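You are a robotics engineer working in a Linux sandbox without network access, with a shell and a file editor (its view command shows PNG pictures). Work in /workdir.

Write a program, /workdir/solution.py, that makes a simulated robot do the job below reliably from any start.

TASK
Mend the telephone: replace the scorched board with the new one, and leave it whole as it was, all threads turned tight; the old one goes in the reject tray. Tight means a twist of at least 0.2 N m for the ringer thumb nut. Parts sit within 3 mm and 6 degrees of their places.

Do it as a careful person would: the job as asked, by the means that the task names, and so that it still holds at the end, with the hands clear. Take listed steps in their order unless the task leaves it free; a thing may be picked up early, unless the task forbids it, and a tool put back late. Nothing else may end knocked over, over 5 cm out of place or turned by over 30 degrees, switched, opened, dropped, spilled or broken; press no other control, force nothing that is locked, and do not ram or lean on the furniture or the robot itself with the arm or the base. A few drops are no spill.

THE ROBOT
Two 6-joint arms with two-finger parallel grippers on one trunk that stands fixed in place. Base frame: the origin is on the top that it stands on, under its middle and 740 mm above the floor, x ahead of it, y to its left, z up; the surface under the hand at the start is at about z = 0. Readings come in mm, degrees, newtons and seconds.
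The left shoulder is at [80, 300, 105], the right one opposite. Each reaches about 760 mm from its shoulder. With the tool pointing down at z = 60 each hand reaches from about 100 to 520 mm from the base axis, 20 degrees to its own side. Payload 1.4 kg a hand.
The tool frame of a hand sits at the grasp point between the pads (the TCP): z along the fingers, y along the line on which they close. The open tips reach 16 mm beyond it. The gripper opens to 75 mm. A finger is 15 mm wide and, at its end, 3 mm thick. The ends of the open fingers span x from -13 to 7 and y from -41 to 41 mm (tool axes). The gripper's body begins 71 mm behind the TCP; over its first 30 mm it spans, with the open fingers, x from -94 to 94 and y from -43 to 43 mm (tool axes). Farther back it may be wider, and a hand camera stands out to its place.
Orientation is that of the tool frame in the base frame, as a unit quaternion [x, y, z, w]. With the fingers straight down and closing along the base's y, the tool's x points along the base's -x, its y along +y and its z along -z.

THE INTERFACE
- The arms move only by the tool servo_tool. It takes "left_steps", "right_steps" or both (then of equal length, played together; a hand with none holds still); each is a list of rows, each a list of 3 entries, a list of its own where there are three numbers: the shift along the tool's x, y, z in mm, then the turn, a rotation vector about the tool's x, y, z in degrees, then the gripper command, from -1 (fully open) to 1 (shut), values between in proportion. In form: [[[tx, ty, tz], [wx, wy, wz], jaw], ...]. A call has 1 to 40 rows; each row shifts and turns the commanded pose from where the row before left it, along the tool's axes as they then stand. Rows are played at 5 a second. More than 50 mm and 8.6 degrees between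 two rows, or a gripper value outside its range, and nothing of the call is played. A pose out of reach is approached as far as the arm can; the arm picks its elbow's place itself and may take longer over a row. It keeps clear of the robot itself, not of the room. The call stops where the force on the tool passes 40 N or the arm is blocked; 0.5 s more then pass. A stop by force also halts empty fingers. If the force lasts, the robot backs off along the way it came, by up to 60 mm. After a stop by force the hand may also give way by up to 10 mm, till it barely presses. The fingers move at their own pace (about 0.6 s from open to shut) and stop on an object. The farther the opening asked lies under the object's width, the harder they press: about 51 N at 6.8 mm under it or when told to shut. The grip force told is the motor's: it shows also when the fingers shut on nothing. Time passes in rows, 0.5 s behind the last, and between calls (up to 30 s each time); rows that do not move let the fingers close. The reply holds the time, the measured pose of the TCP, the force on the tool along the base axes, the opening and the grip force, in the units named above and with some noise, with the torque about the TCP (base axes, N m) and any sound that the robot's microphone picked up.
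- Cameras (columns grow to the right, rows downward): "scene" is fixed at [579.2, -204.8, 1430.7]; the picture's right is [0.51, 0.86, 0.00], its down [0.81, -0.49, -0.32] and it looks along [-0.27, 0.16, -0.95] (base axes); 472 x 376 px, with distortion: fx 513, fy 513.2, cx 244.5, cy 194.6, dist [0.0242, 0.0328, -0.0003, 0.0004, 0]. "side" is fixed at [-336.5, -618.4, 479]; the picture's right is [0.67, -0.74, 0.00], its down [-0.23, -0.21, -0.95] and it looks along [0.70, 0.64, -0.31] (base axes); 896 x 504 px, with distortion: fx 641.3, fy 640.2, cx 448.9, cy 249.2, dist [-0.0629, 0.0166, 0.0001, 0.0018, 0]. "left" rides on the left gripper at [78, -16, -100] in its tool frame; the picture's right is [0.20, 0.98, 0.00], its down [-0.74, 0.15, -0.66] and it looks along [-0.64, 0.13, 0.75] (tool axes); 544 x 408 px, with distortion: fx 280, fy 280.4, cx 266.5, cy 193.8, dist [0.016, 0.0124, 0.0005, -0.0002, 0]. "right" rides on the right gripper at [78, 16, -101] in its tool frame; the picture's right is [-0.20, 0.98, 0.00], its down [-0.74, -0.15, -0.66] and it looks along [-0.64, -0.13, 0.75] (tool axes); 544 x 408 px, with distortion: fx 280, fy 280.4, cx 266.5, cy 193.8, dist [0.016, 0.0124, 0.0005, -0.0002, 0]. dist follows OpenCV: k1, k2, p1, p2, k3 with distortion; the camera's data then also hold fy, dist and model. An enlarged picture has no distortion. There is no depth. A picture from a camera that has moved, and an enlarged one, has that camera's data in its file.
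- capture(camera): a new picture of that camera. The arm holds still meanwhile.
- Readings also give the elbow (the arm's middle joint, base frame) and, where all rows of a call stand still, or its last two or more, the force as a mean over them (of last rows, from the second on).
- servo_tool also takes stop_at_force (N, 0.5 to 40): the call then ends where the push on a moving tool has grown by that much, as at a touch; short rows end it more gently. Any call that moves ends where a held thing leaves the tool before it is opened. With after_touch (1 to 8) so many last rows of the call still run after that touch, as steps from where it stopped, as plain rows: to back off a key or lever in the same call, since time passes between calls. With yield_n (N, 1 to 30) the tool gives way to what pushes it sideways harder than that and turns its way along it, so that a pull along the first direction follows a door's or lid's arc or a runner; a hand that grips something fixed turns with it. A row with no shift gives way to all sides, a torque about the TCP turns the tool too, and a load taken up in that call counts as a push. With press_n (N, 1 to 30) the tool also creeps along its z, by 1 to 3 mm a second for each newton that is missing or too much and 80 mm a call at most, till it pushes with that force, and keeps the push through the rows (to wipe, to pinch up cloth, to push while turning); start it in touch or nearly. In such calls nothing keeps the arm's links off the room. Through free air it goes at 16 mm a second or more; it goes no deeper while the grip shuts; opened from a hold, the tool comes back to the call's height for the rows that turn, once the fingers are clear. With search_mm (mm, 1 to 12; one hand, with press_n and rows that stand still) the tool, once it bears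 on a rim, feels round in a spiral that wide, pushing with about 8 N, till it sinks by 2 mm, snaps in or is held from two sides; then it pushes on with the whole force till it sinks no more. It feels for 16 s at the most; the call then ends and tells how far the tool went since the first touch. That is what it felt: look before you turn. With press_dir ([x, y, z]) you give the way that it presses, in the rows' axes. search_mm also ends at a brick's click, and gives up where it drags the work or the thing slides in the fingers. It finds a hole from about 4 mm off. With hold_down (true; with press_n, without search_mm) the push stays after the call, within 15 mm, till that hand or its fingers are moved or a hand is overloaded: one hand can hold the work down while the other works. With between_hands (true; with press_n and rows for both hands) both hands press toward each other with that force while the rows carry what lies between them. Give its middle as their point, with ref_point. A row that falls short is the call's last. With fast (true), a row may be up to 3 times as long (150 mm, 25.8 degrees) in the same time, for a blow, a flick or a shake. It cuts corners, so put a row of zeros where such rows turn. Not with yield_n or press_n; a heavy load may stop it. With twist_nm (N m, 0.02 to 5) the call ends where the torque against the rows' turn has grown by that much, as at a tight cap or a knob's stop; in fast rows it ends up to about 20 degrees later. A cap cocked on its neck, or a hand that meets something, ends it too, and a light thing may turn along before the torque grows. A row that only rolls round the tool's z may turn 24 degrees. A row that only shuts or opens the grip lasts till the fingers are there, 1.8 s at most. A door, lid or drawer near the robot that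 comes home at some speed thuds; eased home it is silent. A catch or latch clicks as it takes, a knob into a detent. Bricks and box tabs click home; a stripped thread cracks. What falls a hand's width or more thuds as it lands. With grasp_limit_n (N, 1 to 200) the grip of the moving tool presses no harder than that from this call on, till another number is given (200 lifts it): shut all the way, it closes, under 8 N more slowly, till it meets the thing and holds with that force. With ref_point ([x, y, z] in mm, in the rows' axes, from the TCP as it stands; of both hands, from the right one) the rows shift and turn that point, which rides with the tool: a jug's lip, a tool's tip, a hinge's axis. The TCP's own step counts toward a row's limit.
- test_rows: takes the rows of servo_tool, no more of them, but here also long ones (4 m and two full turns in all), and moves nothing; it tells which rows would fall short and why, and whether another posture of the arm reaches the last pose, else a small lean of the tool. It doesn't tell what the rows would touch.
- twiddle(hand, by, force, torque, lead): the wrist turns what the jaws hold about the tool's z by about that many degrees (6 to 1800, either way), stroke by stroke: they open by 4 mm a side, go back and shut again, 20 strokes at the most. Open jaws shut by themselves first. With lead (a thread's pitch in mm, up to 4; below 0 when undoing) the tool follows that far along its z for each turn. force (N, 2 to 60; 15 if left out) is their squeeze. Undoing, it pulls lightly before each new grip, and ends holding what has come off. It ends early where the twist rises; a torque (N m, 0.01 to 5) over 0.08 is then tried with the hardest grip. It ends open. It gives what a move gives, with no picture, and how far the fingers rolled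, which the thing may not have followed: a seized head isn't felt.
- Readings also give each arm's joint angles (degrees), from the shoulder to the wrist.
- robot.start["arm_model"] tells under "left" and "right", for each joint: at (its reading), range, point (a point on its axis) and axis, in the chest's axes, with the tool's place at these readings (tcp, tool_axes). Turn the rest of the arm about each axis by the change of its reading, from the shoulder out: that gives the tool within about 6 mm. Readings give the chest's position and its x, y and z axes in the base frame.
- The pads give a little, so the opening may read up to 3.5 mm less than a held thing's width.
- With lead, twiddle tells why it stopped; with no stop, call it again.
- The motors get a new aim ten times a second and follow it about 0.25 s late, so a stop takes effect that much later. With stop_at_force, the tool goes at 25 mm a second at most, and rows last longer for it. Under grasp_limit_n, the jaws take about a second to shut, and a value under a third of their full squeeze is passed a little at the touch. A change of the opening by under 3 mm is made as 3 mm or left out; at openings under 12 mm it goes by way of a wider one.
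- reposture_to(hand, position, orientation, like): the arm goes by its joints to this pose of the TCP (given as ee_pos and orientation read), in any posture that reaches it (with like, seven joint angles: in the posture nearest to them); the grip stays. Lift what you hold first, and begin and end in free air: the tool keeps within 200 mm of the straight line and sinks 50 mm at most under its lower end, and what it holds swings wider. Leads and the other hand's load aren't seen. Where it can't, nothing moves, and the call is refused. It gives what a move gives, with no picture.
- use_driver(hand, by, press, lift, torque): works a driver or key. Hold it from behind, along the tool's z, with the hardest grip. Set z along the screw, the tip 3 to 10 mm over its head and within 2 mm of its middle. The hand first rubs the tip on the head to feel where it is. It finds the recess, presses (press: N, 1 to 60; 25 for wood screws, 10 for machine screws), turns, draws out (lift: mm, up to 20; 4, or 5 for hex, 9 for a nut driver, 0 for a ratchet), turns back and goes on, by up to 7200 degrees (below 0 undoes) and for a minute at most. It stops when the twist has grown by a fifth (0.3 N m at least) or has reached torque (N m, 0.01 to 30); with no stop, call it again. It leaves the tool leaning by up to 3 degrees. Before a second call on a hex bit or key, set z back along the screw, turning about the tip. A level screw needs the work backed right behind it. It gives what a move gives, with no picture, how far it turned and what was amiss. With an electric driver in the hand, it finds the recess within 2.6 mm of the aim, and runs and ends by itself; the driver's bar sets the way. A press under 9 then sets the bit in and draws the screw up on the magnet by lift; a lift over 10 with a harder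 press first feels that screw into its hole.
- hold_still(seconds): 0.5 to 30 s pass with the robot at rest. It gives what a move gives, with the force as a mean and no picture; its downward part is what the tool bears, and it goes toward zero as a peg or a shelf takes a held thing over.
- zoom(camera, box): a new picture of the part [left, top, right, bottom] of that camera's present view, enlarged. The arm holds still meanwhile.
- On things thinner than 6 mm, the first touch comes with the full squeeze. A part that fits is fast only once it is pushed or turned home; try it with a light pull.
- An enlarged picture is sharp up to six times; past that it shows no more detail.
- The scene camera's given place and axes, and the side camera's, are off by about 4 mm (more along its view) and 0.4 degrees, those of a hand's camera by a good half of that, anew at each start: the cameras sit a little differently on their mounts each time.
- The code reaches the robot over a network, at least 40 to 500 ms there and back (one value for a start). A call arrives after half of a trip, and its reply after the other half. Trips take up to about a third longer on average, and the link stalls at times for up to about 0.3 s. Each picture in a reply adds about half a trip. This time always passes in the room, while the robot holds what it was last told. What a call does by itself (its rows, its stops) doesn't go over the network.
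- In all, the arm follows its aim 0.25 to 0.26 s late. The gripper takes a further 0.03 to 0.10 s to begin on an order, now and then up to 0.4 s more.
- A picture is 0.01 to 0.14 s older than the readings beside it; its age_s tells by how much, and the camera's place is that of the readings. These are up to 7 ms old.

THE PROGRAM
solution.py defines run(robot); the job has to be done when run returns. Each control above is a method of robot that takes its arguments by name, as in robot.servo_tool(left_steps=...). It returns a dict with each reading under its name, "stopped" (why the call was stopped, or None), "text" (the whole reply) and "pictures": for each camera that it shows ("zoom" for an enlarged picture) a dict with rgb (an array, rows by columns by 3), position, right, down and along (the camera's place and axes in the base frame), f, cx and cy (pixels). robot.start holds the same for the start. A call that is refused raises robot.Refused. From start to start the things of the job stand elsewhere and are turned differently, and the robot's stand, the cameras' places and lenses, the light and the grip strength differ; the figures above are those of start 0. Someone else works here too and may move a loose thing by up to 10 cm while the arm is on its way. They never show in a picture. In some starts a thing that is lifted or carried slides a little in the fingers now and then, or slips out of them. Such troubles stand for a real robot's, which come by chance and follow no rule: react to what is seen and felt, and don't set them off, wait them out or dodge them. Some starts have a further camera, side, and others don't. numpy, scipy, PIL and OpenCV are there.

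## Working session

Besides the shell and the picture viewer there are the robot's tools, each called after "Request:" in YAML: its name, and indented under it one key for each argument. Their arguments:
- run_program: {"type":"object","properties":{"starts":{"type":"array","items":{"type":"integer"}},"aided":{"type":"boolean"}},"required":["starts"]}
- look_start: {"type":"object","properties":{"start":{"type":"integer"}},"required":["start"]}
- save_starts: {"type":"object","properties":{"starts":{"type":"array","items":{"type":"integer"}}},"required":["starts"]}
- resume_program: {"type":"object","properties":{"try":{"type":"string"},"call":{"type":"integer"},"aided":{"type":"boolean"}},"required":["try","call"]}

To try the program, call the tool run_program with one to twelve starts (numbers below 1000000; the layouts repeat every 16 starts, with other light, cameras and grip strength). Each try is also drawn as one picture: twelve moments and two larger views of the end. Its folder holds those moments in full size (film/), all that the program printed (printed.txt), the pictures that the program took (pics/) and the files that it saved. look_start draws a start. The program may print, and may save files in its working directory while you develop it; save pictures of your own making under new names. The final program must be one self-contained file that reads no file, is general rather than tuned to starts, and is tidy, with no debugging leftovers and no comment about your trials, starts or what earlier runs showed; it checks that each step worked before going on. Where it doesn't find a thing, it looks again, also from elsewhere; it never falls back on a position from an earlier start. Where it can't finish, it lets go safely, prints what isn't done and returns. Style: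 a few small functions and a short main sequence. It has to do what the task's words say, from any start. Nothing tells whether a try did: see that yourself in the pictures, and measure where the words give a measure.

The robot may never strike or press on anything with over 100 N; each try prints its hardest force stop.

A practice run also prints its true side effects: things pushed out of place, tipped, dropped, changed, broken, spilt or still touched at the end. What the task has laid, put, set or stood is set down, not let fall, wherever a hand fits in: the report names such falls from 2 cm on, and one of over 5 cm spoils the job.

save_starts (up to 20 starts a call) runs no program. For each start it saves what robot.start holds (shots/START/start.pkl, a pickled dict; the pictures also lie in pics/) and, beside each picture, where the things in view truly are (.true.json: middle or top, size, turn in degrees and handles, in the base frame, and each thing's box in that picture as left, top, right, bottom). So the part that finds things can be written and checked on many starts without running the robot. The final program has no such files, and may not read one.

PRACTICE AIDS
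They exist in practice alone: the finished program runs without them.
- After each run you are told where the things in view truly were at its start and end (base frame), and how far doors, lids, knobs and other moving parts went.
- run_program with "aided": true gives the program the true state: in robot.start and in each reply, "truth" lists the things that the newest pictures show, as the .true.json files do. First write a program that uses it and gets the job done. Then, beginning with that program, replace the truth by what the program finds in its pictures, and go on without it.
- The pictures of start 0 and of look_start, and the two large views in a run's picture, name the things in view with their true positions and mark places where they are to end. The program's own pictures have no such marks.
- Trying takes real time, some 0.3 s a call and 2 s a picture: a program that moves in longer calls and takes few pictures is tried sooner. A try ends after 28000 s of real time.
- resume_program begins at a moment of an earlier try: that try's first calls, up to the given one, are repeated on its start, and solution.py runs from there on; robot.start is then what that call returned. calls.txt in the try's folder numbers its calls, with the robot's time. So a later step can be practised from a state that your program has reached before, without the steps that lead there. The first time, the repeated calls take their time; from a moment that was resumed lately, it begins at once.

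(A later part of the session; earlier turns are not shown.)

```bash
cd /workdir && cat dev/wrap.py dev/lab.py dev/big.py dev/lg.sh dev/ed.py; ls dev; ls runs/039_start16 | head -40
```

```text
"""dev wrapper: logging, drawings, state pickles, resume"""
import os,sys,time,pickle,json,traceback; os.environ['OMP_NUM_THREADS']='1'
sys.path.insert(0,'/workdir/dev')
from dv import *
from PIL import Image
class G: raw=[]; drops={}; n=0; t=0; log=None; truth={}; k=0; bench=None; recs=[]; moves=[]; depth=0
def L(*a): print(f'{G.n:4d} {G.t:5.0f} '+' '*G.depth,*a,file=G.log,flush=True)
def r1(x): return np.round(np.asarray(x,float),1).tolist()
SKIP=('head pan','left_','right_','chest','time','stops so','stopped','truth')
class Proxy:
    def __init__(s,robot): s.robot=robot; s.start=robot.start; s.Refused=robot.Refused
    def __getattr__(s,name):
        f=getattr(s.robot,name)
        def call(**k):
            r=f(**k); G.n+=1; G.t=r.get('time',G.t); G.last=r
            if r.get('truth'): G.truth=truths(r['truth']); G.raw=r['truth']
            if name=='servo_tool':
                extra=[l for l in r['text'].split('\n') if l and not l.startswith(SKIP) and 'joints allow' not in l]
                if r['stopped'] or extra: L('  !',(r['stopped'] or '')[:150],[e[:150] for e in extra])
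            return r
        return call
def hook(name,after=None,show=True):
    f=getattr(prog,name)
    def g(*a,**k):
        if show: L(name,*[x for x in a if isinstance(x,(str,int,float))],*[f'{x.arm.side} tilt{x.tilt}' for x in a if isinstance(x,Grip)])
        G.depth+=1
        try: r=f(*a,**k)
        finally: G.depth-=1
        if after: after(r,*a,**k)
        return r
    setattr(prog,name,g)
def save(view,items,tag,rec):
    G.k+=1; name=f'v{G.n:04d}_{tag.replace(" ","")}'
    Image.fromarray(draw(view,items,1.5)).save('dbg/'+name+'.jpg',quality=85)
    pickle.dump((cv2.imencode('.png',view.rgb)[1],np.packbits(view.clear),view.pose,view.f,view.centre,rec),open('dbg/'+name+'.pkl','wb'))
def vs_truth(name,M):
    T=G.truth.get('nut' if name in NUTS else name)
    if not T: return ''
    N,tilt=min(T,key=lambda t:norm(t[0][:3,3]-M[:3,3])); return f'T{r1(change(N,M)[[0,1,2,5]])} {tilt}'
def install():
    fit0,scan0=prog.fit,prog.support
    def fit_(*a,**k): r=fit0(*a,**k); G.fits.append(r[2]); return r
    def scan_(*a,**k):
        r=scan0(*a,**k)
        if a[2][1] is not None: G.scans.append(r)
        return r
    G.fits,G.scans=[],[]; prog.fit,prog.support=fit_,scan_
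    look0=prog.look
    def look(bench,arm,name,view=None,*aa,**kk):
        view=view or arm.view(); root=bench.root(name); before=bench.footing(name); G.fits,G.scans=[],[]; P0=arm.pose(); V0=copy(view)
        rec=dict(root=root,poses=dict(bench.poses),pile=bench.pile(name),hand=P0,opening=arm.opening,held=arm.held,in_hand=arm.in_hand)
        try: M=look0(bench,arm,name,view,*aa,**kk)
        except Trouble:
            L('LOST',root,q(G.fits),q(G.scans)); save(view,[(joined(bench.pile(name)),before)]+prog.around(bench,arm,bench.pile(name)),'lost_'+root,rec); raise
        R=M@inv(bench.pile(name)[name]); back=P0@inv(arm.pose()); rec['found']=back@R
        L('look',root,[round(G.fits[-1],2)],r1(G.scans),'moved',r1(change(before,R)),'arm',r1(change(P0,arm.pose())[:3]),vs_truth(root,R@bench.pile(name)[root]))
        save(V0,[(s,back@N) for s,N in [(joined(bench.pile(name)),R),arm.fingers()]+([(SHAPES[arm.held],arm.load())] if arm.held else [])],root,rec)
        return M
    prog.look=look
    held0=prog.see_held
    def see_held(bench,arm,view):
        G.fits=[]; before=arm.in_hand; rec=dict(held=arm.held,in_hand=before,hand=arm.pose(),opening=arm.opening)
        try: held0(bench,arm,view)
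        finally:
            L('held',arm.held,q(G.fits),'slid',r1(change(inv(before),inv(arm.in_hand))),'o',arm.opening,vs_truth(arm.held,arm.load()) if arm.held else '')
            if arm.held: save(view,[(SHAPES[arm.held],arm.load()),arm.fingers()],'held_'+arm.held,rec)
    prog.see_held=see_held
    play0=Arm.play
    def play(arm,postures,free,**k):
        r=play0(arm,postures,free,**k); G.moves.append((G.n,arm.side,joints(inv(arm.foot)@arm.aim),arm.q,arm.force,arm.torque,arm.held,arm.push,free,r,arm.droop,arm.skew)); return r
    Arm.play=play
    settle0=Arm.settle
    def settle(arm,M,*a,**k):
        n=G.n; settle0(arm,M,*a,**k); L('settle',G.n-n,r1(change(M,arm.pose())))
    Arm.settle=settle
    open0=Arm.open_to
    def open_to(arm,w):
        P=arm.pose(); open0(arm,w); L('jaws',w,'->',arm.opening,r1(change(P,arm.pose())[:3]))
    Arm.open_to=open_to
    press0=Arm.press
    def press(arm,f):
        P=arm.pose(); press0(arm,f)
        if f: L('press',f,r1(arm.pose()[:3,3]-P[:3,3]),'F',arm.force)
    Arm.press=press
    ff0=Arm.find_fingers
    def ff(arm):
        m=arm.mount; G.fits=[]; ff0(arm); L('fingers',arm.side,q(G.fits),r1(change(m,arm.mount)))
    Arm.find_fingers=ff
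    for n in ('reach_for','lift','set_down','carry','lower_onto_base','plan_places','unscrew','start_nut','withdraw','line_up','back_off','find_again','approach','inspect','leave','take_hold','train'): hook(n)
    prog.print=lambda *a:(L('PRINT',*a),print(*a))
    def ident(r,b,shape,ways,ev,near):
        M=r[1]; n=min(SHAPES,key=lambda n:norm(SHAPES[n].high-shape.high)+norm(SHAPES[n].low-shape.low)+0.01*abs(len(SHAPES[n].points)-len(shape.points)))
        T=[t for t in G.raw if NAMES.get(t['name'])==('nut' if 'nut' in n else n) and 'centre' in t]; c=put(M,shape.middle)
        T=min(T,key=lambda t:norm(t['centre']-c)) if T else None
        L('identify',n,len(ev),'colour',round(r[2],2),'edges',round(r[3],2),r1([*c,yaw_of(M),lean_of(M)]),T and ('T',r1(c-T['centre']),T['yaw'],T['tilt']))
        mont([draw(e.view,[(shape,M)]+e.known[-1:],1,False) for e in ev],3,out=f'dbg/v{G.n:04d}_ident.jpg')
        pickle.dump((n,near,M,[(cv2.imencode('.png',e.view.rgb)[1],np.packbits(e.view.clear),e.view.pose,e.view.f,e.view.centre,e.known) for e in ev]),open(f'dbg/v{G.n:04d}_ident.pkl','wb'))
    hook('identify',ident,False)
    hook('choose_spot',lambda r,b,n,w:r.grip and r.grip.tilt==ODD and L('spot',n,round(r.cost,1),r.grip.arm.side,'width',r.grip.width,'goal',r1([*r.goal[:2,3],lean_of(r.goal)]),'leans',r1([180-lean_of(M@r.grip.hand) for M in (b.poses.get(n,r.goal),r.goal)])),False)
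    hook('sight',lambda r,*a,**k:G.sights.append(r),False); G.sights=[]
    hook('find_vantage',lambda r,*a,**k:(L('sights',len(G.sights),r1(np.percentile(G.sights,[50,100])),round(sight(a[0],a[1],a[1].q,a[2],k.get('alone',False)))),G.sights.clear()),False)
    for n in ('touch_down','misfit','nut_height'): hook(n,lambda r,*a,n=n,**k:L(n,r1(r)),False)
    hook('stroke',lambda r,bench,name,sw,last,**k:L('stroke to',last,'at',round(yaw_of(inv(bench.poses['base'])@sw.arm.pose())+180),'F',*G.moves[-2][4:6],'off',r1(put(inv(bench.poses[name])@sw.arm.pose(),PAD))),False)
    hook('survey',lambda r,b:L({n:r1([*M[:2,3],yaw_of(M)]) for n,M in b.poses.items() if n not in SEATS or n=='new board'},b.walls))
    bo=prog.back_off
    def back_off(bench,arm):
        if arm is bench.arms[0] and getattr(G,'step',None) is not None and G.depth==0: dump(bench,f'stateT{G.n}.pkl',G.step)
        return bo(bench,arm)
    prog.back_off=back_off
    att=prog.attempt
    def attempt(bench,step,name):
        if G.depth: return att(bench,step,name)
        k=[i for i,s in enumerate(prog.STEPS) if s[1]==name and s[0].__name__==step.__name__][0]
        G.step=k; dump(bench,f'state{k}.pkl',k); L('==== STEP',k,step.__name__,name,'real',round(time.time()-G.t0),'cpu',round(time.process_time()))
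        if k>=G.stop: raise SystemExit
        return att(bench,step,name)
    prog.attempt=attempt
def dump(bench,f,k):
    r=bench.robot; bench.robot=None
    for a in bench.arms: a.robot=None
    pickle.dump((bench,k,G.n),open(f,'wb')); bench.robot=r
    for a in bench.arms: a.robot=r
def q(v): return ([round(max(v),2),len(v)] if len(v)>4 else np.round(v,2).tolist())
def run(robot,resume=None,stop=99,drops=None):
    if drops: import lab; lab.install(drops,robot)
    os.makedirs('dbg',exist_ok=True); G.log=open('log.txt','w'); G.t0=time.time(); G.stop=stop; install(); p=Proxy(robot)
    if resume:
        bench,k,G.n=pickle.load(open(resume,'rb')); bench.robot=p
        for a in bench.arms:
            a.robot=p
            if len(a.errors)==21: a.errors=np.r_[a.errors[:18],np.zeros(6)]; a.doubt=np.pad(a.doubt[:18,:18],(0,6)); a.mark=None
        bench.__dict__.setdefault('askew',set())
        if 'stateT' in resume:
            for a in bench.arms: prog.back_off(bench,a)
        prog.Bench=lambda r:bench; prog.survey=lambda b:setattr(prog,'Bench',Bench); keep=prog.attempt
        def attempt(b,step,name):
            if G.depth or [i for i,s in enumerate(prog.STEPS) if s[1]==name and s[0].__name__==step.__name__][0]>=k: keep(b,step,name)
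        prog.attempt=attempt
    try: prog.run(p); L('DONE')
    except SystemExit: L('STOPPED')
    except Exception: L('EXC',"".join(l for l in traceback.format_exc().splitlines(True) if "prog.py" in l or not l.startswith(" "))[-700:])
    finally: pickle.dump(G.moves,open('moves.pkl','wb')); L('real',round(time.time()-G.t0),'cpu',round(time.process_time()),'MB',__import__('resource').getrusage(0).ru_maxrss//1000)
"""dev only: let go of the load on purpose, to practise the recovery"""
from dv import *
import wrap
from wrap import G,L
def install(drops,robot):
    seed=int(abs(robot.start['left_ee_pos'][0])*10+abs(robot.start['right_ee_pos'][1])*1000); rng=np.random.default_rng(seed+drops.get('seed',0))
    steps=drops['steps']; plan={k:drops.get('d') or rng.uniform(20,220) for k in steps if rng.random()<drops.get('p',1)}
    play0=Arm.play; st={'went':0}
    def play(arm,postures,free,**k):
        step=getattr(G,'step',None)
        if not arm.held: st['went']=0
        elif step in plan and len(postures)>3:
            P=links(np.vstack([arm.goal,postures]))[-1][:,:3,3]; went=st['went']+np.cumsum(norm(np.diff(P,axis=0),axis=1)); st['went']=went[-1]
            if went[-1]>plan[step]:
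                i=int(np.argmax(went>plan.pop(step))); play0(arm,postures[:i+1],False); M=arm.load()
                if drops.get('roll'): arm.glide(arm.pose()@motion((0,0,0,*drops['roll'])))
                arm.jaws=min(75,arm.opening+14); play0(arm,[arm.goal]*2,False); arm.jaws=0; play0(arm,[arm.goal],False)
                L('LAB DROP',arm.held,'after',round(went[i]),'at',M[:3,3].round()); return 'the held thing left the tool'
        return play0(arm,postures,free,**k)
    Arm.play=play
import sys,re,glob,numpy as np
for f in sorted(glob.glob(f'/workdir/runs/{sys.argv[1]}_start*/log.txt'),key=lambda f:int(re.search(r'start(\d+)',f)[1])):
    s=re.search(r'start(\d+)',f)[1]; seen=set(); out=[]; L=open(f).readlines(); last=None
    for l in L:
        m=re.search(r'(look|held) (.*?) \[.*(moved|slid) \[(.*?)\]',l)
        if m:
            x=np.array(eval(m[4])); first=(m[1],m[2]) not in seen; seen.add((m[1],m[2]))
            if m[1]=='look' and (np.linalg.norm(x[:3])>(25 if first else 9) or abs(x[3:]).max()>5 and 'nut' not in m[2]) or m[1]=='held' and (np.linalg.norm(x[:3])>2.8 or abs(x[3:]).max()>3): out.append(l)
        elif 'PRINT' in l or ('!' in l and 'torque' not in l and 'head pan' not in l and 'snap' not in l and 'pop' not in l) or 'EXC' in l:
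            key=l.split(None,2)[2]
            if key!=last: out.append(l)
            last=key
    print('--',s,L[-1].strip(),[l for l in L if 'STEP' in l][-1].split()[4] if any('STEP' in l for l in L) else '')
    for l in out[:int(sys.argv[2]) if len(sys.argv)>2 else 12]: print(re.sub(r'\b-?0\.0\b','0',re.sub(' +',' ',l.strip().replace(', ',' ')))[:175])
#!/bin/sh
# lg.sh run from to : brief log
awk -v a=${2:-0} -v b=${3:-99999} '$1+0>=a && $1+0<=b || $1+0==0' /workdir/runs/$1/log.txt | grep -v "head pan" | grep -v "${4:-jaws\|press\|settle}" | sed 's/, / /g; s/  */ /g; s/-0\.0/0/g; s/\b0\.0\b/0/g' | cut -c1-170
"""tiny editing helpers"""
import glob,re
def _find(t):
    fs=[f for f in sorted(glob.glob('/workdir/dev/p[0-9]_*.py')) if t in open(f).read()]
    assert len(fs)==1 and open(fs[0]).read().count(t)==1,(t,fs)
    return fs[0]
def rep(a,b):
    f=_find(a); s=open(f).read(); open(f,'w').write(s.replace(a,b))
def redef(new,name=None):
    """replace a function or method (by name of the first def in new, or name)"""
    new=new.strip('\n'); ind=re.match(r' *',new).group() if new else ''
    name=name or re.search(r'def (\w+)',new).group(1)
    if name.startswith('.'): ind,name='    ',name[1:]
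    head='\n'+ind+f'def {name}('; f=_find(head); s=open(f).read(); a=s.index(head)+1
    m=re.search(r'\n\n+(?= {0,%d}\S)'%len(ind),s[a:]); b=a+m.start() if m else len(s.rstrip('\n'))
    if not new: b=a+m.end() if m else len(s)
    open(f,'w').write(s[:a]+new+s[b:])
__pycache__
ba.py
ba2.py
bench0.pkl
bench1.pkl
bench10.pkl
bench11.pkl
bench12.pkl
bench13.pkl
bench14.pkl
bench15.pkl
bench2.pkl
bench3.pkl
bench4.pkl
bench5.pkl
bench6.pkl
bench7.pkl
bench8.pkl
bench9.pkl
big.py
build.sh
dv.py
e1.py
e2.py
e3.py
e4.py
e5.py
e6.py
e7.py
e8.py
ed.py
h.py
lab.py
lg.sh
models.py
mont.py
p1_vision.py
p2_models.py
p3_arm.py
p4_bench.py
p5_plan.py
p6_skills.py
params.json
prog.py
res.sh
t1.py
t10.py
t11.py
t12.py
t13.py
t14.py
t15.py
t16.py
t17.py
t18.py
t19.py
t2.py
t20.py
t21.py
t22.py
t23.py
t24.py
t25.py
t26.py
t27.py
t28.py
t29.py
t3.py
t30.py
t31.py
t4.py
t40.py
t41.py
t42.py
t43.py
t44.py
t45.py
t46.py
t47.py
t48.py
t49.py
t5.py
t50.py
t51.py
t6.py
t7.py
t8.py
t9.py
tp.py
tp.sh
ts.py
vis.py
wrap.py
calls.txt
dbg
film
film.png
log.txt
moves.pkl
pics
printed.txt
solution.py
state6.pkl
stateT382.pkl
stateT385.pkl
stateT387.pkl
stateT389.pkl
stateT391.pkl
```

```bash
cd /workdir && cat dev/p1_vision.py dev/p2_models.py; cat dev/dv.py
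```

```text
"""Mend the telephone: take it apart, swap the scorched board for the new one, and put it together again.

Things are found by matching solid models to pictures: roughly in the scene camera, exactly in a hand's camera.
Every close look also corrects the model of that arm, whose readings are some millimetres and degrees off.
Poses are 4x4 matrices in the base frame; lengths are in mm and angles in degrees.
"""
from collections import namedtuple
from copy import copy
from functools import cached_property
from itertools import product

import cv2
import numpy as np
from numpy.linalg import inv, norm
from scipy.spatial import ConvexHull
from scipy.spatial.transform import Rotation


class Trouble(Exception):
    """A step did not work."""


class Lost(Trouble):
    """A thing is not where it was thought to be."""

    def __init__(self, name):
        super().__init__(f"the {name} is not to be seen")
        self.name = name


# ---------------------------------------------------------------- poses

def spin(axis, angle):
    """The turn, or a stack of turns, about a coordinate axis."""
    c, s = np.cos(np.radians(angle)), np.sin(np.radians(angle))
    i, j = (axis + 1) % 3, (axis + 2) % 3
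    M = np.zeros(np.shape(angle) + (4, 4))
    M[..., axis, axis] = M[..., 3, 3] = 1
    M[..., i, i], M[..., j, j], M[..., j, i], M[..., i, j] = c, c, s, -s
    return M


def frame(point=(0, 0, 0), yaw=0.0):
    M = spin(2, yaw + np.zeros(np.shape(point)[:-1]))
    M[..., :3, 3] = point
    return M


def tool(point, heading, tilt):
    """A hand pointing down, its camera on the side away from the heading, its tips leaning toward the heading."""
    return frame(point, heading) @ spin(1, 180 - tilt)


def raised(M, height):
    return frame(np.multiply.outer(height, (0, 0, 1.0))) @ M


def motion(x):
    """The pose for a shift and a rotation vector, or a stack of them."""
    x = np.array(x, float)
    M = frame(x[..., :3])
    M[..., :3, :3] = Rotation.from_rotvec(x[..., 3:], degrees=True).as_matrix()
    return M


def change(A, B):
    """The shift and rotation vector from pose A to pose B, along A's axes."""
    M = inv(A) @ B
    return np.r_[M[:3, 3], Rotation.from_matrix(M[:3, :3]).as_rotvec(degrees=True)]


def nudged(M, x):
    """A pose shifted, and turned about its own origin, along the base axes."""
    return frame(M[:3, 3]) @ motion(x) @ frame(-M[:3, 3]) @ M


def nudge_between(A, B):
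    return change(frame(A[:3, 3]), B @ inv(A) @ frame(A[:3, 3]))


def has_moved(before, after, mm, degrees):
    way = change(before, after)
    return norm(way[:3]) > mm or norm(way[3:]) > degrees


def is_at(M, wanted, mm):
    """Whether a pose is within so much of the wanted one over the table, with more play in height."""
    return norm((M - wanted)[:3, 3] * (1, 1, 0.4)) < mm and not has_moved(M, wanted, np.inf, 0.4 + mm / 2)


def put(M, points):
    return np.asarray(points, float) @ np.swapaxes(M[..., :3, :3], -1, -2) + (M[..., None, :3, 3] if np.ndim(points) > 1 else M[..., :3, 3])


def yaw_of(M):
    return np.degrees(np.arctan2(M[1, 0], M[0, 0]))


def lean_of(M):
    return np.degrees(np.arccos(np.clip(M[2, 2], -1, 1)))


def level(M, height):
    return frame((M[0, 3], M[1, 3], height), yaw_of(M))


def spread(mm, degrees, about=None):
    """Covariance of a pose that may be off by so much along the axes of the pose about, and round its origin."""
    lever = np.eye(6)
    if about is not None:
        lever[:3, :3] = lever[3:, 3:] = about[:3, :3]
        lever[:3, 3:] = np.radians(np.cross(about[:3, 3], about[:3, :3].T).T)
    return lever @ np.diag(np.r_[np.broadcast_to(mm, 3), np.broadcast_to(degrees, 3)] ** 2.0) @ lever.T


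# ---------------------------------------------------------------- matching models to pictures

TABLE_COLOUR = (128, 162, 190)
OPPONENT = np.array([[0.2, 0.2, 0.2], [1, -1, 0], [0.5, 0.5, -1]], np.float32).T
NO_EDGES, OUTLINE, CREASES, WINDOW = range(4)


def tone(rgb):
    """Brightness, red against green and yellow against blue; other light only adds a constant to each."""
    return np.log(np.asarray(rgb, np.float32) + 20) @ OPPONENT


class View:
    """A picture without distortion, with the camera's pose and a mask of where it shows the room."""

    def __init__(self, picture, pose=None):
        self.f, self.centre, self.rgb = picture["f"], np.array([picture["cx"], picture["cy"]]), picture["rgb"]
        self.clear = np.pad(np.ones(np.subtract(self.rgb.shape[:2], 6), np.uint8), 3)
        if "dist" in picture:
            lens = [np.array([[self.f, 0, picture["cx"]], [0, fy, picture["cy"]], [0, 0, 1]]) for fy in (picture["fy"], self.f)]
            maps = cv2.initUndistortRectifyMap(lens[0], np.array(picture["dist"], float), None, lens[1], self.clear.shape[::-1], cv2.CV_32FC1)
            self.rgb = cv2.remap(self.rgb, *maps, cv2.INTER_CUBIC, borderMode=cv2.BORDER_REPLICATE)
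            self.clear &= cv2.remap(self.clear, *maps, cv2.INTER_NEAREST)
        self.pose, self.lit = pose, self.clear.copy()
        if pose is None:
            self.pose = frame(picture["position"])
            self.pose[:3, :3] = Rotation.from_matrix(np.c_[picture["right"], picture["down"], picture["along"]]).as_matrix()

    @cached_property
    def soft(self):
        return cv2.GaussianBlur(self.rgb.astype(np.float32), (0, 0), 0.7)

    def pixels(self, points):
        P = put(inv(self.pose), points)
        return (self.f * P[..., :2] / np.maximum(P[..., 2:], 5) + self.centre).astype(np.float32)

    def region(self, points, margin):
        """The mask of the convex body with these corners."""
        hull, mask = cv2.convexHull(self.pixels(points).round().astype(np.int32)), np.zeros_like(self.clear)
        depth = max(put(inv(self.pose), points.mean(0))[2], 50)
        return cv2.polylines(cv2.fillConvexPoly(mask, hull, 1), [hull], True, 1, max(1, int(2 * margin * self.f / depth)))

    def cover(self, points, margin):
        self.clear &= 1 - self.region(points, margin)

    def shows(self, uv):
        return sample(self.clear, uv, cv2.INTER_NEAREST) > 0


def sample(image, uv, how=cv2.INTER_LINEAR):
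    grid = np.asarray(uv, np.float32).reshape(-1, uv.shape[-2], 2)
    return cv2.remap(image, grid, None, how).reshape(uv.shape[:-1] + image.shape[2:])


class Shape:
    """A rigid thing made of convex solids, each given as (corners, colour, which of its edges show)."""

    def __init__(self, solids):
        self.solids, self.tones = solids, tone([colour for _, colour, _ in solids])
        self.points, self.windows = np.vstack([corners for corners, _, _ in solids]), np.array([kind == WINDOW for *_, kind in solids])
        self.low, self.high = self.points.min(0), self.points.max(0)
        self.middle = (self.low + self.high) / 2
        steps = [np.linspace(a, b, int((b - a) / 45) + 2) for a, b in zip(self.low, self.high)]
        self.hull = np.array(list(product(steps[0], steps[1], steps[2][[0, -1]])))
        planes, edges = [], []
        for k, (corners, _, kind) in enumerate(solids):
            hull = ConvexHull(corners)
            normals, ends = hull.equations[:, :3], corners[hull.simplices]
            planes.append(hull.equations[np.unique(hull.equations.round(3), axis=0, return_index=True)[1]])
            for c, beside in enumerate(hull.neighbors.T):
                cos = (normals * normals[beside]).sum(1)
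                rows = np.c_[ends[:, c - 1], ends[:, c - 2], normals, normals[beside], (cos < 0.6) & (kind == CREASES), np.full(len(cos), k)]
                edges.append(rows[(beside > np.arange(len(cos))) & (cos < 0.9999) & (kind != NO_EDGES)])
        self.planes, self.edges = np.vstack(planes).astype(np.float32), np.vstack(edges)
        self.first = np.cumsum([0] + [len(p) for p in planes[:-1]])

    def cast(self, eye, points):
        """At what share of the way from the eye to each point each solid is met; inf where it is missed."""
        rate = (points - eye).astype(np.float32) @ self.planes[:, :3].T
        rate[rate == 0] = 1e-9
        share = -(self.planes @ np.r_[eye, 1]).astype(np.float32) / rate
        near = np.maximum.reduceat(np.where(rate < 0, share, -np.inf), self.first, 1)
        far = np.minimum.reduceat(np.where(rate > 0, share, np.inf), self.first, 1)
        return np.where((near < far) & (near > 0), near, np.inf)

    def distance(self, points):
        """How far each point is from the nearest solid at least; below zero inside."""
        beyond = points.astype(np.float32) @ self.planes[:, :3].T + self.planes[:, 3]
        return np.maximum.reduceat(beyond, self.first, -1)[..., ~self.windows].min(-1)


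def in_sight(view, points, others):
    """Which points no other thing hides; others holds (shape, pose)."""
    free = np.ones(len(points), bool)
    for shape, M in others:
        met = shape.cast(put(inv(M), view.pose[:3, 3]), put(inv(M), points[free]))
        free[free] = (met.min(1) > 0.997) | shape.windows[met.argmin(1)]
    return free


def outline(view, shape, M, others):
    """Points along the edges of a thing that show in the view, and the edges' directions, in the thing's frame."""
    eye = put(inv(M), view.pose[:3, 3])
    E = shape.edges
    front = [((eye - E[:, :3]) * E[:, k:k + 3]).sum(1) > 0 for k in (6, 9)]
    E = E[(front[0] != front[1]) | (front[0] & (E[:, 12] > 0))]
    along, middle = E[:, 3:6] - E[:, :3], (E[:, :3] + E[:, 3:6]) / 2 - eye
    count = np.minimum(norm(np.cross(along, middle), axis=1) / norm(middle, axis=1) ** 2 * view.f / 4, 400)
    total = np.r_[0, np.cumsum(count)]
    at = np.arange(0.5, max(total[-1], 1))
    k = np.minimum(np.searchsorted(total, at), len(E)) - 1
    P = E[k, :3] + along[k] * ((at - total[k]) / count[k])[:, None]
    keep = view.shows(view.pixels(put(M, P)))
    P, k = P[keep], k[keep]
    met = shape.cast(eye, P)
    met[np.arange(len(P)), E[k, 13].astype(int)] = np.inf
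    keep = (met.min(1) > 1 - 0.4 / norm(P - eye, axis=1)) & in_sight(view, put(M, P), others)
    return P[keep], along[k[keep]] / norm(along[k[keep]], axis=1)[:, None]


def contrast(view, shape, M, P, along):
    """Across each edge point: 1 where it goes from very dark to light, -1 where the other way, else 0."""
    eye = put(inv(M), view.pose[:3, 3])
    across = np.cross(along, P - eye)
    met = np.array([shape.cast(eye, P + side * 0.2 * across / norm(across, axis=1)[:, None]) for side in (-1, 1)])
    before, after = np.where(np.isfinite(met.min(2)), shape.tones[met.argmin(2), 0], tone(TABLE_COLOUR)[0])
    return np.sign(after - before) * (abs(after - before) > 0.44)


def edge_peaks(view, uv, normals, signs, reach):
    """Strength and offset of the picture's edges along a search line through each point."""
    k = np.arange(-reach - 2, reach + 3)
    line = uv[:, None] + k[:, None] * normals[:, None]
    beside = 1.2 * normals[:, None, ::-1] * (1, -1)
    left, middle, right = (sample(view.soft, line + side * beside) for side in (-1, 0, 1))
    mean = (left + middle + right) / 3
    rise = mean[:, 2:] - mean[:, :-2]
    slope = norm(rise, axis=2) * (rise.sum(2) * signs[:, None] >= 0)
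    before, here, after = slope[:, :-2], slope[:, 1:-1], slope[:, 2:]
    peak = (here > before) & (here >= after) & view.shows(line[:, 2:-2])
    strength = np.maximum(here - norm(left - right, axis=2)[:, 2:-2] / 1.2, 0) / (mean[:, 2:-2].mean(2) + 40) * peak
    return strength / (strength + 0.15), k[2:-2] + peak * 0.5 * (before - after) / np.minimum(before + after - 2 * here, -1e-6)


def edge_clues(view, shape, M, others, reach):
    """The picture's edges near each edge point of a thing, and how a change of its pose would move that point across them."""
    P, along = outline(view, shape, M, others)
    if not len(P):
        return np.zeros((0, 2 * reach + 1)), np.zeros((0, 2 * reach + 1)), np.zeros((0, 6))
    uv, seen = view.pixels(put(M, P)), inv(view.pose) @ M
    normals = (view.pixels(put(M, P + 0.3 * along)) - uv)[:, ::-1] * (1, -1)
    normals /= norm(normals, axis=1)[:, None] + 1e-9
    C = put(seen, P)
    pull = (np.c_[normals, -(normals * C[:, :2]).sum(1) / C[:, 2]] * view.f / C[:, 2:]) @ seen[:3, :3]
    return *edge_peaks(view, uv, normals, contrast(view, shape, M, P, along), reach), np.c_[pull, np.radians(np.cross(P, pull))]


def fit_views(views, shape, expected, cov, start, reaches):
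    """Move a thing's model onto the edges in views, given as (view, others). Gives the pose, its covariance and how well they agree."""
    M, prior = start, inv(cov)
    for reach in reaches:
        strength, offset, J = map(np.vstack, zip(*(edge_clues(view, shape, M, others, reach) for view, others in views)))
        if len(J) < 20:
            return expected, cov, 0.0
        x, off = np.zeros(6), change(expected, M)
        for sigma in np.geomspace(reach * 0.7, max(reach * 0.25, 0.8), 6):
            votes = strength * np.exp(-0.5 * ((offset - (J @ x)[:, None]) / sigma) ** 2)
            weight, wanted = votes.max(1), offset[np.arange(len(J)), votes.argmax(1)]
            H = (J.T * weight) @ J / 4 + prior
            x = np.linalg.solve(H, J.T @ (weight * wanted) / 4 - prior @ off)
        M = M @ motion(x)
    return M, inv(H), float(weight.mean())


def fit(view, shape, expected, cov, others=(), start=None, reaches=(12, 6, 3)):
    return fit_views([(view, others)], shape, expected, cov, expected if start is None else start, reaches)


def best_fit(view, shape, expected, cov, others, starts):
    return max((fit(view, shape, expected, cov, others, start, (5, 3, 3)) for start in starts), key=lambda match: match[2])


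def speckles(view, shape, M, others, count):
    """Points in sight on a thing and on the table round it, with the tones that they should have."""
    eye, rim = put(inv(M), view.pose[:3, 3]), np.r_[np.full(2, 8 + 0.06 * norm(shape.high - shape.low)), 0]
    P = np.random.default_rng(0).uniform(shape.low - rim, shape.high + rim, (count, 3))
    met = shape.cast(eye, P)
    on = np.isfinite(met.min(1))
    P = put(M, eye + (P - eye) * np.where(on, met.min(1), -eye[2] / np.minimum(P[:, 2] - eye[2], -1))[:, None])
    keep = in_sight(view, P, others)
    return P[keep], np.where(on[:, None], shape.tones[met.argmin(1)], tone(TABLE_COLOUR))[keep]


def blurred(view, M, step):
    """The picture's tones, their squares and its mask, softened for a search in steps of this size near this pose."""
    tones = cv2.GaussianBlur(tone(view.rgb), (0, 0), max(0.8, 0.4 * step * view.f / norm(M[:3, 3] - view.pose[:3, 3])))
    return np.dstack([tones, (tones ** 2).sum(2), np.ones_like(view.clear)]) * view.clear[..., None]


def agreement(view, layers, shape, M, poses, others, count):
    """How well the colours agree, 1 at best, for each of a stack of poses at which a thing looks much as at M."""
    P, wanted = speckles(view, shape, M, others, count)
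    if len(P) < 30:
        return np.zeros(len(poses))
    lens = np.array([[view.f, 0, view.centre[0], 0], [0, view.f, view.centre[1], 0], [0, 0, 1, 0]]) @ inv(view.pose) @ poses @ inv(M)
    u, v, depth = np.float32(lens.swapaxes(0, 1)) @ np.float32([*P.T, np.ones(len(P))])
    depth = np.maximum(depth, 5)
    seen = cv2.remap(layers, u / depth, v / depth, cv2.INTER_NEAREST)
    sums = np.c_[wanted, (wanted ** 2).sum(1), np.ones(len(P), np.float32)].T @ seen
    n, mean_seen, mean_wanted = sums[:, 4, 4] + 1e-3, sums[:, 4, :3], sums[:, :3, 4]
    common = np.trace(sums[:, :3, :3], axis1=1, axis2=2) - (mean_seen * mean_wanted).sum(1) / n
    each = sums[:, 4, 3] + sums[:, 3, 4] - (mean_seen ** 2 + mean_wanted ** 2).sum(1) / n
    return 2 * common / (each + 0.01) * np.minimum(n / len(P) / 0.4, 1)


def scan(view, shape, M, radius, turns, step, others=(), count=400):
    """The best match by colour among poses shifted over the table and turned. Gives its score and pose."""
    grid = np.arange(-(radius // step), radius // step + 1) * step
    shifts = np.stack(np.meshgrid(grid, grid, 0), -1).reshape(-1, 3)
    shifts, layers, best = frame(shifts[norm(shifts, axis=1) <= radius]), blurred(view, M, step), (0.0, M)
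    for turned in M @ spin(2, np.array(turns, float)):
        score = agreement(view, layers, shape, turned, shifts @ turned, others, count)
        if score.max() > best[0]:
            best = (float(score.max()), shifts[score.argmax()] @ turned)
    return best


def climb(rate, M, cov, steps):
    """The best-rated among poses drawn at random round this one, then again and again round the best of them."""
    chance = np.random.default_rng(0)
    for step in steps:
        draws = chance.multivariate_normal(np.zeros(6), 2.5 * cov, 1200)
        best = draws[np.argsort(-rate(M, M @ motion(draws), step))[:30]]
        M, cov = M @ motion(best[:6].mean(0)), np.cov(best.T)
    return M


def home_in(view, shape, M, cov, others):
    return climb(lambda near, poses, step: agreement(view, blurred(view, near, step), shape, near, poses, others, 400), M, cov, (14, 10, 7, 5, 3))


def backdrop(view, things):
    """The tone and depth that each pixel would have if only these things, as (shape, pose), stood on the table."""
    eye, uv = view.pose[:3, 3], np.dstack(np.mgrid[:view.rgb.shape[0], :view.rgb.shape[1]][::-1])
    rays = put(view.pose, np.dstack([(uv - view.centre) / view.f, np.ones(uv.shape[:2])]))
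    depth = nearest = -eye[2] / np.minimum(rays[..., 2] - eye[2], -0.01)
    tones = np.tile(tone(TABLE_COLOUR), depth.shape + (1,))
    for shape, M in things:
        for solid in shape.solids:
            inside, met = view.region(put(M, solid[0]), 0) > 0, np.full(depth.shape, np.inf)
            met[inside] = Shape([solid[:2] + (OUTLINE,)]).cast(put(inv(M), eye), put(inv(M), rays[inside]))[:, 0]
            tones[met < nearest] = tone(solid[1])
            depth, nearest = depth if solid[2] == WINDOW else np.minimum(depth, met), np.minimum(nearest, met)
    return tones, depth


class Evidence:
    """For each pixel of a view, how much better each colour of a shape would explain it than the known things do."""

    def __init__(self, view, shape, known):
        def unlike(other):
            return np.minimum((((seen - other) * (2, 5, 5)) ** 2).sum(2), 1)

        expected, depth = backdrop(view, known)
        seen = cv2.GaussianBlur(tone(view.rgb), (0, 0), 0.8)
        seen -= np.median((seen - expected)[view.clear > 0], axis=0)
        new = cv2.erode(unlike(expected), np.ones((3, 3)))
        tones, self.layer = np.unique(shape.tones, axis=0, return_inverse=True)
        self.gains = np.vstack([(new - unlike(one)) * view.clear for one in tones]).astype(np.float32)
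        self.view, self.shape, self.known, self.depth = view, shape, known, depth.astype(np.float32)

    def rate(self, M, poses, step):
        """The area in mm² that the shape explains at each of a stack of poses, in all of which it looks much as at M."""
        view, shape, seen = self.view, self.shape, inv(M) @ self.view.pose
        across = np.arange(-0.5, 0.5, step / norm(shape.high - shape.low)) * norm(shape.high - shape.low)
        P = shape.middle + np.array(list(product(across, across))) @ seen[:3, :2].T
        met = shape.cast(seen[:3, 3], P)
        on = np.isfinite(met.min(1))
        P, layer = (seen[:3, 3] + (P[on] - seen[:3, 3]) * met[on].min(1)[:, None]), self.layer.ravel()[met[on].argmin(1)]
        lens = np.array([[view.f, 0, view.centre[0], 0], [0, view.f, view.centre[1], 0], [0, 0, 1, 0]]) @ inv(view.pose) @ poses
        u, v, depth = np.float32(lens.swapaxes(0, 1)) @ np.float32([*P.T, np.ones(len(P))])
        u, v = u / np.maximum(depth, 5), v / np.maximum(depth, 5)
        shown = depth < cv2.remap(self.depth, u, v, cv2.INTER_NEAREST) + 4
        return (cv2.remap(self.gains, u, v + np.float32(layer * len(self.depth)), cv2.INTER_NEAREST) * shown).sum(1) * step ** 2


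def support(view, shape, match, others):
    """How strongly a picture speaks for a match, by the edges, their number and the colours; over 1 it can be trusted."""
    M, _, edges = match
    colour = scan(view, shape, M, 0, [0], 2, others)[0]
    return (edges > 0.22) * (edges - 0.1) * len(outline(view, shape, M, others)[0]) ** 0.5 * (0.3 + colour) / 1.3
# ---------------------------------------------------------------- the things
# Each has its origin in the middle of its underside. The telephone's x runs along the handset, its y to the rear.

CREAM, DARK, RED, STEEL, WHITE = (168, 160, 132), (46, 50, 53), (150, 45, 45), (138, 144, 147), (175, 179, 176)


def rect(width, depth, z, x=0, y=0, corner=0):
    sx, sy = np.array([1, -1, -1, 1]), np.array([1, 1, -1, -1])
    return np.vstack([np.c_[x + sx * (width / 2 - corner * (1 - np.cos(a))), y + sy * (depth / 2 - corner * (1 - np.sin(a))), np.full(4, z)]
                      for a in np.linspace(0, np.pi / 2, 4 if corner else 1)])


def box(width, depth, low, high, x=0, y=0, corner=0):
    return np.vstack([rect(width, depth, z, x, y, corner) for z in (low, high)])


def lathe(profile, x=0, y=0, sides=20):
    a = np.arange(sides) * 2 * np.pi / sides
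    return np.vstack([np.c_[x + r * np.cos(a), y + r * np.sin(a), np.full(sides, z)] for r, z in profile])


def base_solids():
    solids = [(box(156, 216, 0, 11.5, corner=10), DARK, NO_EDGES), (box(156, 216, 11.5, 12, corner=10), DARK, OUTLINE),
              (np.vstack([rect(148.4, 208.4, 12, corner=5), rect(146, 206, 16, corner=5)]), STEEL, OUTLINE)]
    for x, y in product((-52, 52), (-50, 62)):
        solids += [(lathe([(6.9, 16), (6.9, 18)], x, y, 16), STEEL, CREASES), (lathe([(3, 18), (3, 30), (1.8, 32)], x, y, 12), STEEL, OUTLINE)]
    return solids


def board_solids(transformer):
    solids = [(box(124, 160, 0, 2), (51, 107, 70)), (box(27.7, 21.5, 2, 23.7, 0, 7.8), transformer),
              (lathe([(5, 2), (5, 11.9)], 48, 12.7, 12), DARK), (box(17.7, 7, 2, 4.6, 47, -13.8), DARK)]
    solids += [(lathe([(5, 2), (5, 11.5)], -48, y, 12), (25, 45, 85)) for y in (-1.3, 16.7)]
    solids += [(lathe([(7, 2), (7, 2.1)], x, y, 16), WHITE) for x in (-52, 52) for y in (-55, 57)]
    return [(corners, colour, OUTLINE) for corners, colour in solids]


def ringer_solids():
    bells = [(lathe([(20, 5), (20.5, 13.3), (17.4, 19.9), (4, 23)], x), (130, 108, 50), OUTLINE) for x in (-22.4, 22.4)]
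    coil = lathe([(4.9, -10.6), (4.9, 10.6)], 8, -17, 12)[:, ::-1]
    return [(box(122, 44, 0, 3), STEEL, OUTLINE), (coil, (120, 63, 33), OUTLINE)] + bells


def nut_solids():
    return [(lathe([(12, 25), (12, 35)]), DARK, OUTLINE), (lathe([(6.7, 0), (6.7, 25)]), DARK, OUTLINE),
            (lathe([(3.1, 34.9), (3.1, 35.1)], sides=12), (10, 10, 10), OUTLINE)]


def keypad_solids():
    face = frame((0, 0, 31.1)) @ spin(0, 12)
    keys = [(put(face, box(11.7, 11.7, 0, 4.3, 17 * i, 17.3 * j - 0.3)), WHITE, OUTLINE) for i in (-1, 0, 1) for j in (-1.5, -0.5, 0.5, 1.5)]
    return [(np.vstack([rect(55.2, 72.4, 0), put(face, rect(55.2, 74, 0))]), DARK, OUTLINE), (box(122, 21, 0, 2.6), STEEL, OUTLINE)] + keys


def housing_solids():
    def roof(corners):
        return corners + np.outer(np.minimum(54.8, 51 + 0.214 * corners[:, 1]), (0, 0, 1))

    eaves = np.vstack([rect(156, 216, -4.3, corner=9), rect(156, 0, -4.3, y=18), rect(147, 207, 0, corner=6), rect(147, 0, 0, y=18)])
    solids = [(np.vstack([rect(156, 216, 0, corner=9), roof(eaves)]), CREAM, OUTLINE), (roof(box(59.2, 77.2, 0, 0.2, y=-50.2)), (60, 66, 72), WINDOW),
              (roof(box(50, 10.7, 0, 0.2, y=2)), WHITE, OUTLINE), (box(72, 21.3, 54.8, 81.2, y=52), CREAM, CREASES)]
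    for x in (-36.1, 36.1):
        solids.append((np.vstack([rect(13.3, 66.4, 54.8, x, 52), rect(13.3, 54.7, 84, x, 52)]), CREAM, CREASES))
        solids += [(np.vstack([rect(13.3, 7.7, 84, x, 52 + s * 23.5), rect(13.3, 3.7, 99, x, 52 + s * 25)]), CREAM, CREASES) for s in (-1, 1)]
    return solids


def handset_solids():
    ring = lathe([(1, 0)], sides=16)
    ring = np.sign(ring) * abs(ring) ** 0.6
    handle = np.vstack([np.c_[np.full(16, x), 17.2 * ring[:, 0], (top + 26 + (top - 26) * ring[:, 1]) / 2]
                        for x, top in ((-74, 44.4), (-45, 47.5), (45, 47.5), (74, 44.4))])
    return [(handle, CREAM, OUTLINE)] + [(lathe([(28, 0), (28, 11), (25.8, 26.5), (16, 38.9)], x, sides=24), CREAM, OUTLINE) for x in (-79, 79)]


def tray_solids():
    walls = [box(4, 196, 0, 31.9, x=87.9 * s) for s in (-1, 1)] + [box(156, 4, 0, 31.9, y=107.9 * s) for s in (-1, 1)]
    return [(box(180, 220, 0, 32, corner=12), RED, WINDOW)] + [(corners, RED, NO_EDGES) for corners in walls + [box(179, 219, 0, 4, corner=12)]]


def finger_solids(opening):
    """The fingers' tips and shanks in the tool frame."""
    sections = [(15, -6.2, 3.9, 2.6), (-8.3, -24.6, 2.8, 9.1), (-64, -66, 8, 31)]
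    rings = [np.array([(x, opening / 2 + y, z) for x, y in ((front, 0), (back, 0), (back, thick), (front, min(thick, 8)))])
             for z, front, back, thick in sections]
    return [(np.vstack(rings[k:k + 2]) * (1, side, 1), DARK, OUTLINE) for k in (0, 1) for side in (-1, 1)]


def finger_points(opening):
    rings = np.array([np.linspace(corners[:4], corners[4:], 6) for corners, _, _ in finger_solids(opening)])
    return np.linspace(rings[:, :, [0, 3]], rings[:, :, [1, 2]], 6).reshape(-1, 3)


SHEET = frame((0, -96, 0)) @ spin(0, -28)
NUTS = ("left nut", "right nut")
SHAPES = {name: Shape(solids) for name, solids in {
    "base": base_solids(), "scorched board": board_solids((40, 36, 34)) + [(lathe([(34, 2), (34, 2.1)], 0, 5, 12), (55, 48, 42), NO_EDGES)],
    "new board": board_solids((130, 110, 40)), "ringer": ringer_solids(), "left nut": nut_solids(), "right nut": nut_solids(),
    "keypad": keypad_solids(), "housing": housing_solids(), "handset": handset_solids(),
    "pad": [(box(140, 180, 0, 8, corner=4), (176, 120, 139), OUTLINE)], "tray": tray_solids(),
    "leaflet": [(put(SHEET, box(420, 3, 0, 300)), (192, 191, 185), OUTLINE)]}.items()}
SEATS = {"scorched board": (0, 5, 18), "new board": (0, 5, 18), "ringer": (0, 62, 20), "left nut": (-52, 62, 23), "right nut": (52, 62, 23),
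         "keypad": (0, -50, 20), "housing": (0, 0, 12), "handset": (0, 52, 71)}


# The turns, as (axis, angle), from upright into the other ways in which a thing can lie.
TOPPLED = {"handset": [(0, 95), (0, -95), (0, 142), (0, -142), (0, 180)], "ringer": [(0, 95), (0, -95), (0, 180)],
           "keypad": [(0, 90), (0, -90), (0, 168)], **dict.fromkeys(NUTS, [(1, 78), (1, 180)])}


def grounded(name, M, floor=0):
    """A pose raised or lowered till the thing touches a level floor."""
    return raised(M, floor - put(M, SHAPES[name].points)[:, 2].min())


def rests(name):
    return [grounded(name, spin(*turn)) for turn in [(0, 0), *TOPPLED.get(name, ())]]


def joined(parts):
    """One shape from several things, given as {name: pose in the new shape's frame}."""
    return Shape([(put(M, corners), colour, kind) for name, M in parts.items() for corners, colour, kind in SHAPES[name].solids])


"""dev helpers for prog"""
import sys,pickle,json,time,glob; sys.path.insert(0,'/workdir/dev')
import prog; from prog import *
from mont import mont
np.set_printoptions(precision=2, suppress=True, linewidth=170)
def draw(view,items,scale=2,mask=True):
    im=view.rgb.copy()
    if mask: im[view.clear==0]=im[view.clear==0]*0.6+np.array([0,50,50])
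    im=cv2.resize(im,None,fx=scale,fy=scale,interpolation=cv2.INTER_CUBIC)
    for k,(shape,M) in enumerate(items):
        P,D=outline(view,shape,M,[(s,N) for s,N in items if N is not M])
        if len(P):
          for u,v in (view.pixels(put(M,P))+.5)*scale-.5: cv2.circle(im,(int(round(u*16)),int(round(v*16))),9,[(255,0,255),(255,255,0),(0,255,255)][k%3],-1,cv2.LINE_AA,4)
    return im
NAMES={'telephone base':'base','telephone housing':'housing','telephone handset':'handset','telephone keypad':'keypad','bell ringer':'ringer','scorched board':'scorched board','new board':'new board','antistatic pad':'pad','reject tray':'tray','leaflet':'leaflet','ringer thumb nut':'nut'}
def truths(tr):
    out={}
    for t in tr:
        if 'centre' in t and t['name'] in NAMES:
            out.setdefault(NAMES[t['name']],[]).append((frame([*t['centre'][:2],t['foot_top_z'][0]],t['yaw']),t['tilt']))
    return out
def start(i):
    s=pickle.load(open(f'/workdir/shots/{i}/start.pkl','rb')); T={}
    for f in glob.glob(f'/workdir/shots/{i}/pics/*.true.json'):
        tr=json.load(open(f)); tr=tr['things'] if isinstance(tr,dict) else tr
        for k,v in truths(tr).items(): T.setdefault(k,[]).extend(m for m,_ in v)
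    if 'base' not in T: T['base']=[level(T['housing'][0],0)]
    return s,{k:min(v,key=lambda m:norm(m[:2,3]-T['base'][0][:2,3])) for k,v in T.items()}
```

```bash
cd /workdir && sh dev/lg.sh 039_start16 | tail -40
```

```text
 387 848 back_off
 388 852 back_off
 389 853 plan_places ringer
 389 853 PRINT ringer: there is no room on the table
 389 853 back_off
 390 857 back_off
 391 858 plan_places ringer
 391 858 PRINT ringer: there is no room on the table
 391 858 back_off
 392 862 back_off
 393 863 plan_places ringer
 393 863 PRINT ringer: there is no room on the table
 393 863 PRINT gave up on the ringer; not done: put aside (ringer) reject (scorched board) put back (new board) put back (ringer) screw on (left nut) screw on (right nut)
 393 863 leave
 393 863 plan_places ringer
 393 863 PRINT ringer: there is no room on the table
 393 863 back_off
 394 869 back_off
 395 870 plan_places ringer
 395 870 PRINT ringer: there is no room on the table
 395 870 back_off
 396 874 back_off
 397 875 plan_places ringer
 397 875 PRINT ringer: there is no room on the table
 397 875 back_off
 398 879 back_off
 399 880 plan_places ringer
 399 880 PRINT ringer: there is no room on the table
 399 880 back_off
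 400 884 back_off
 401 885 plan_places ringer
 401 885 PRINT ringer: there is no room on the table
 401 885 back_off
 402 888 back_off
 403 890 plan_places ringer
 403 890 PRINT ringer: there is no room on the table
 403 890 PRINT the left hand isn't clear: gave up on the ringer
 403 890 back_off
 405 895 DONE
 405 895 real 132 cpu 39 MB 156
```

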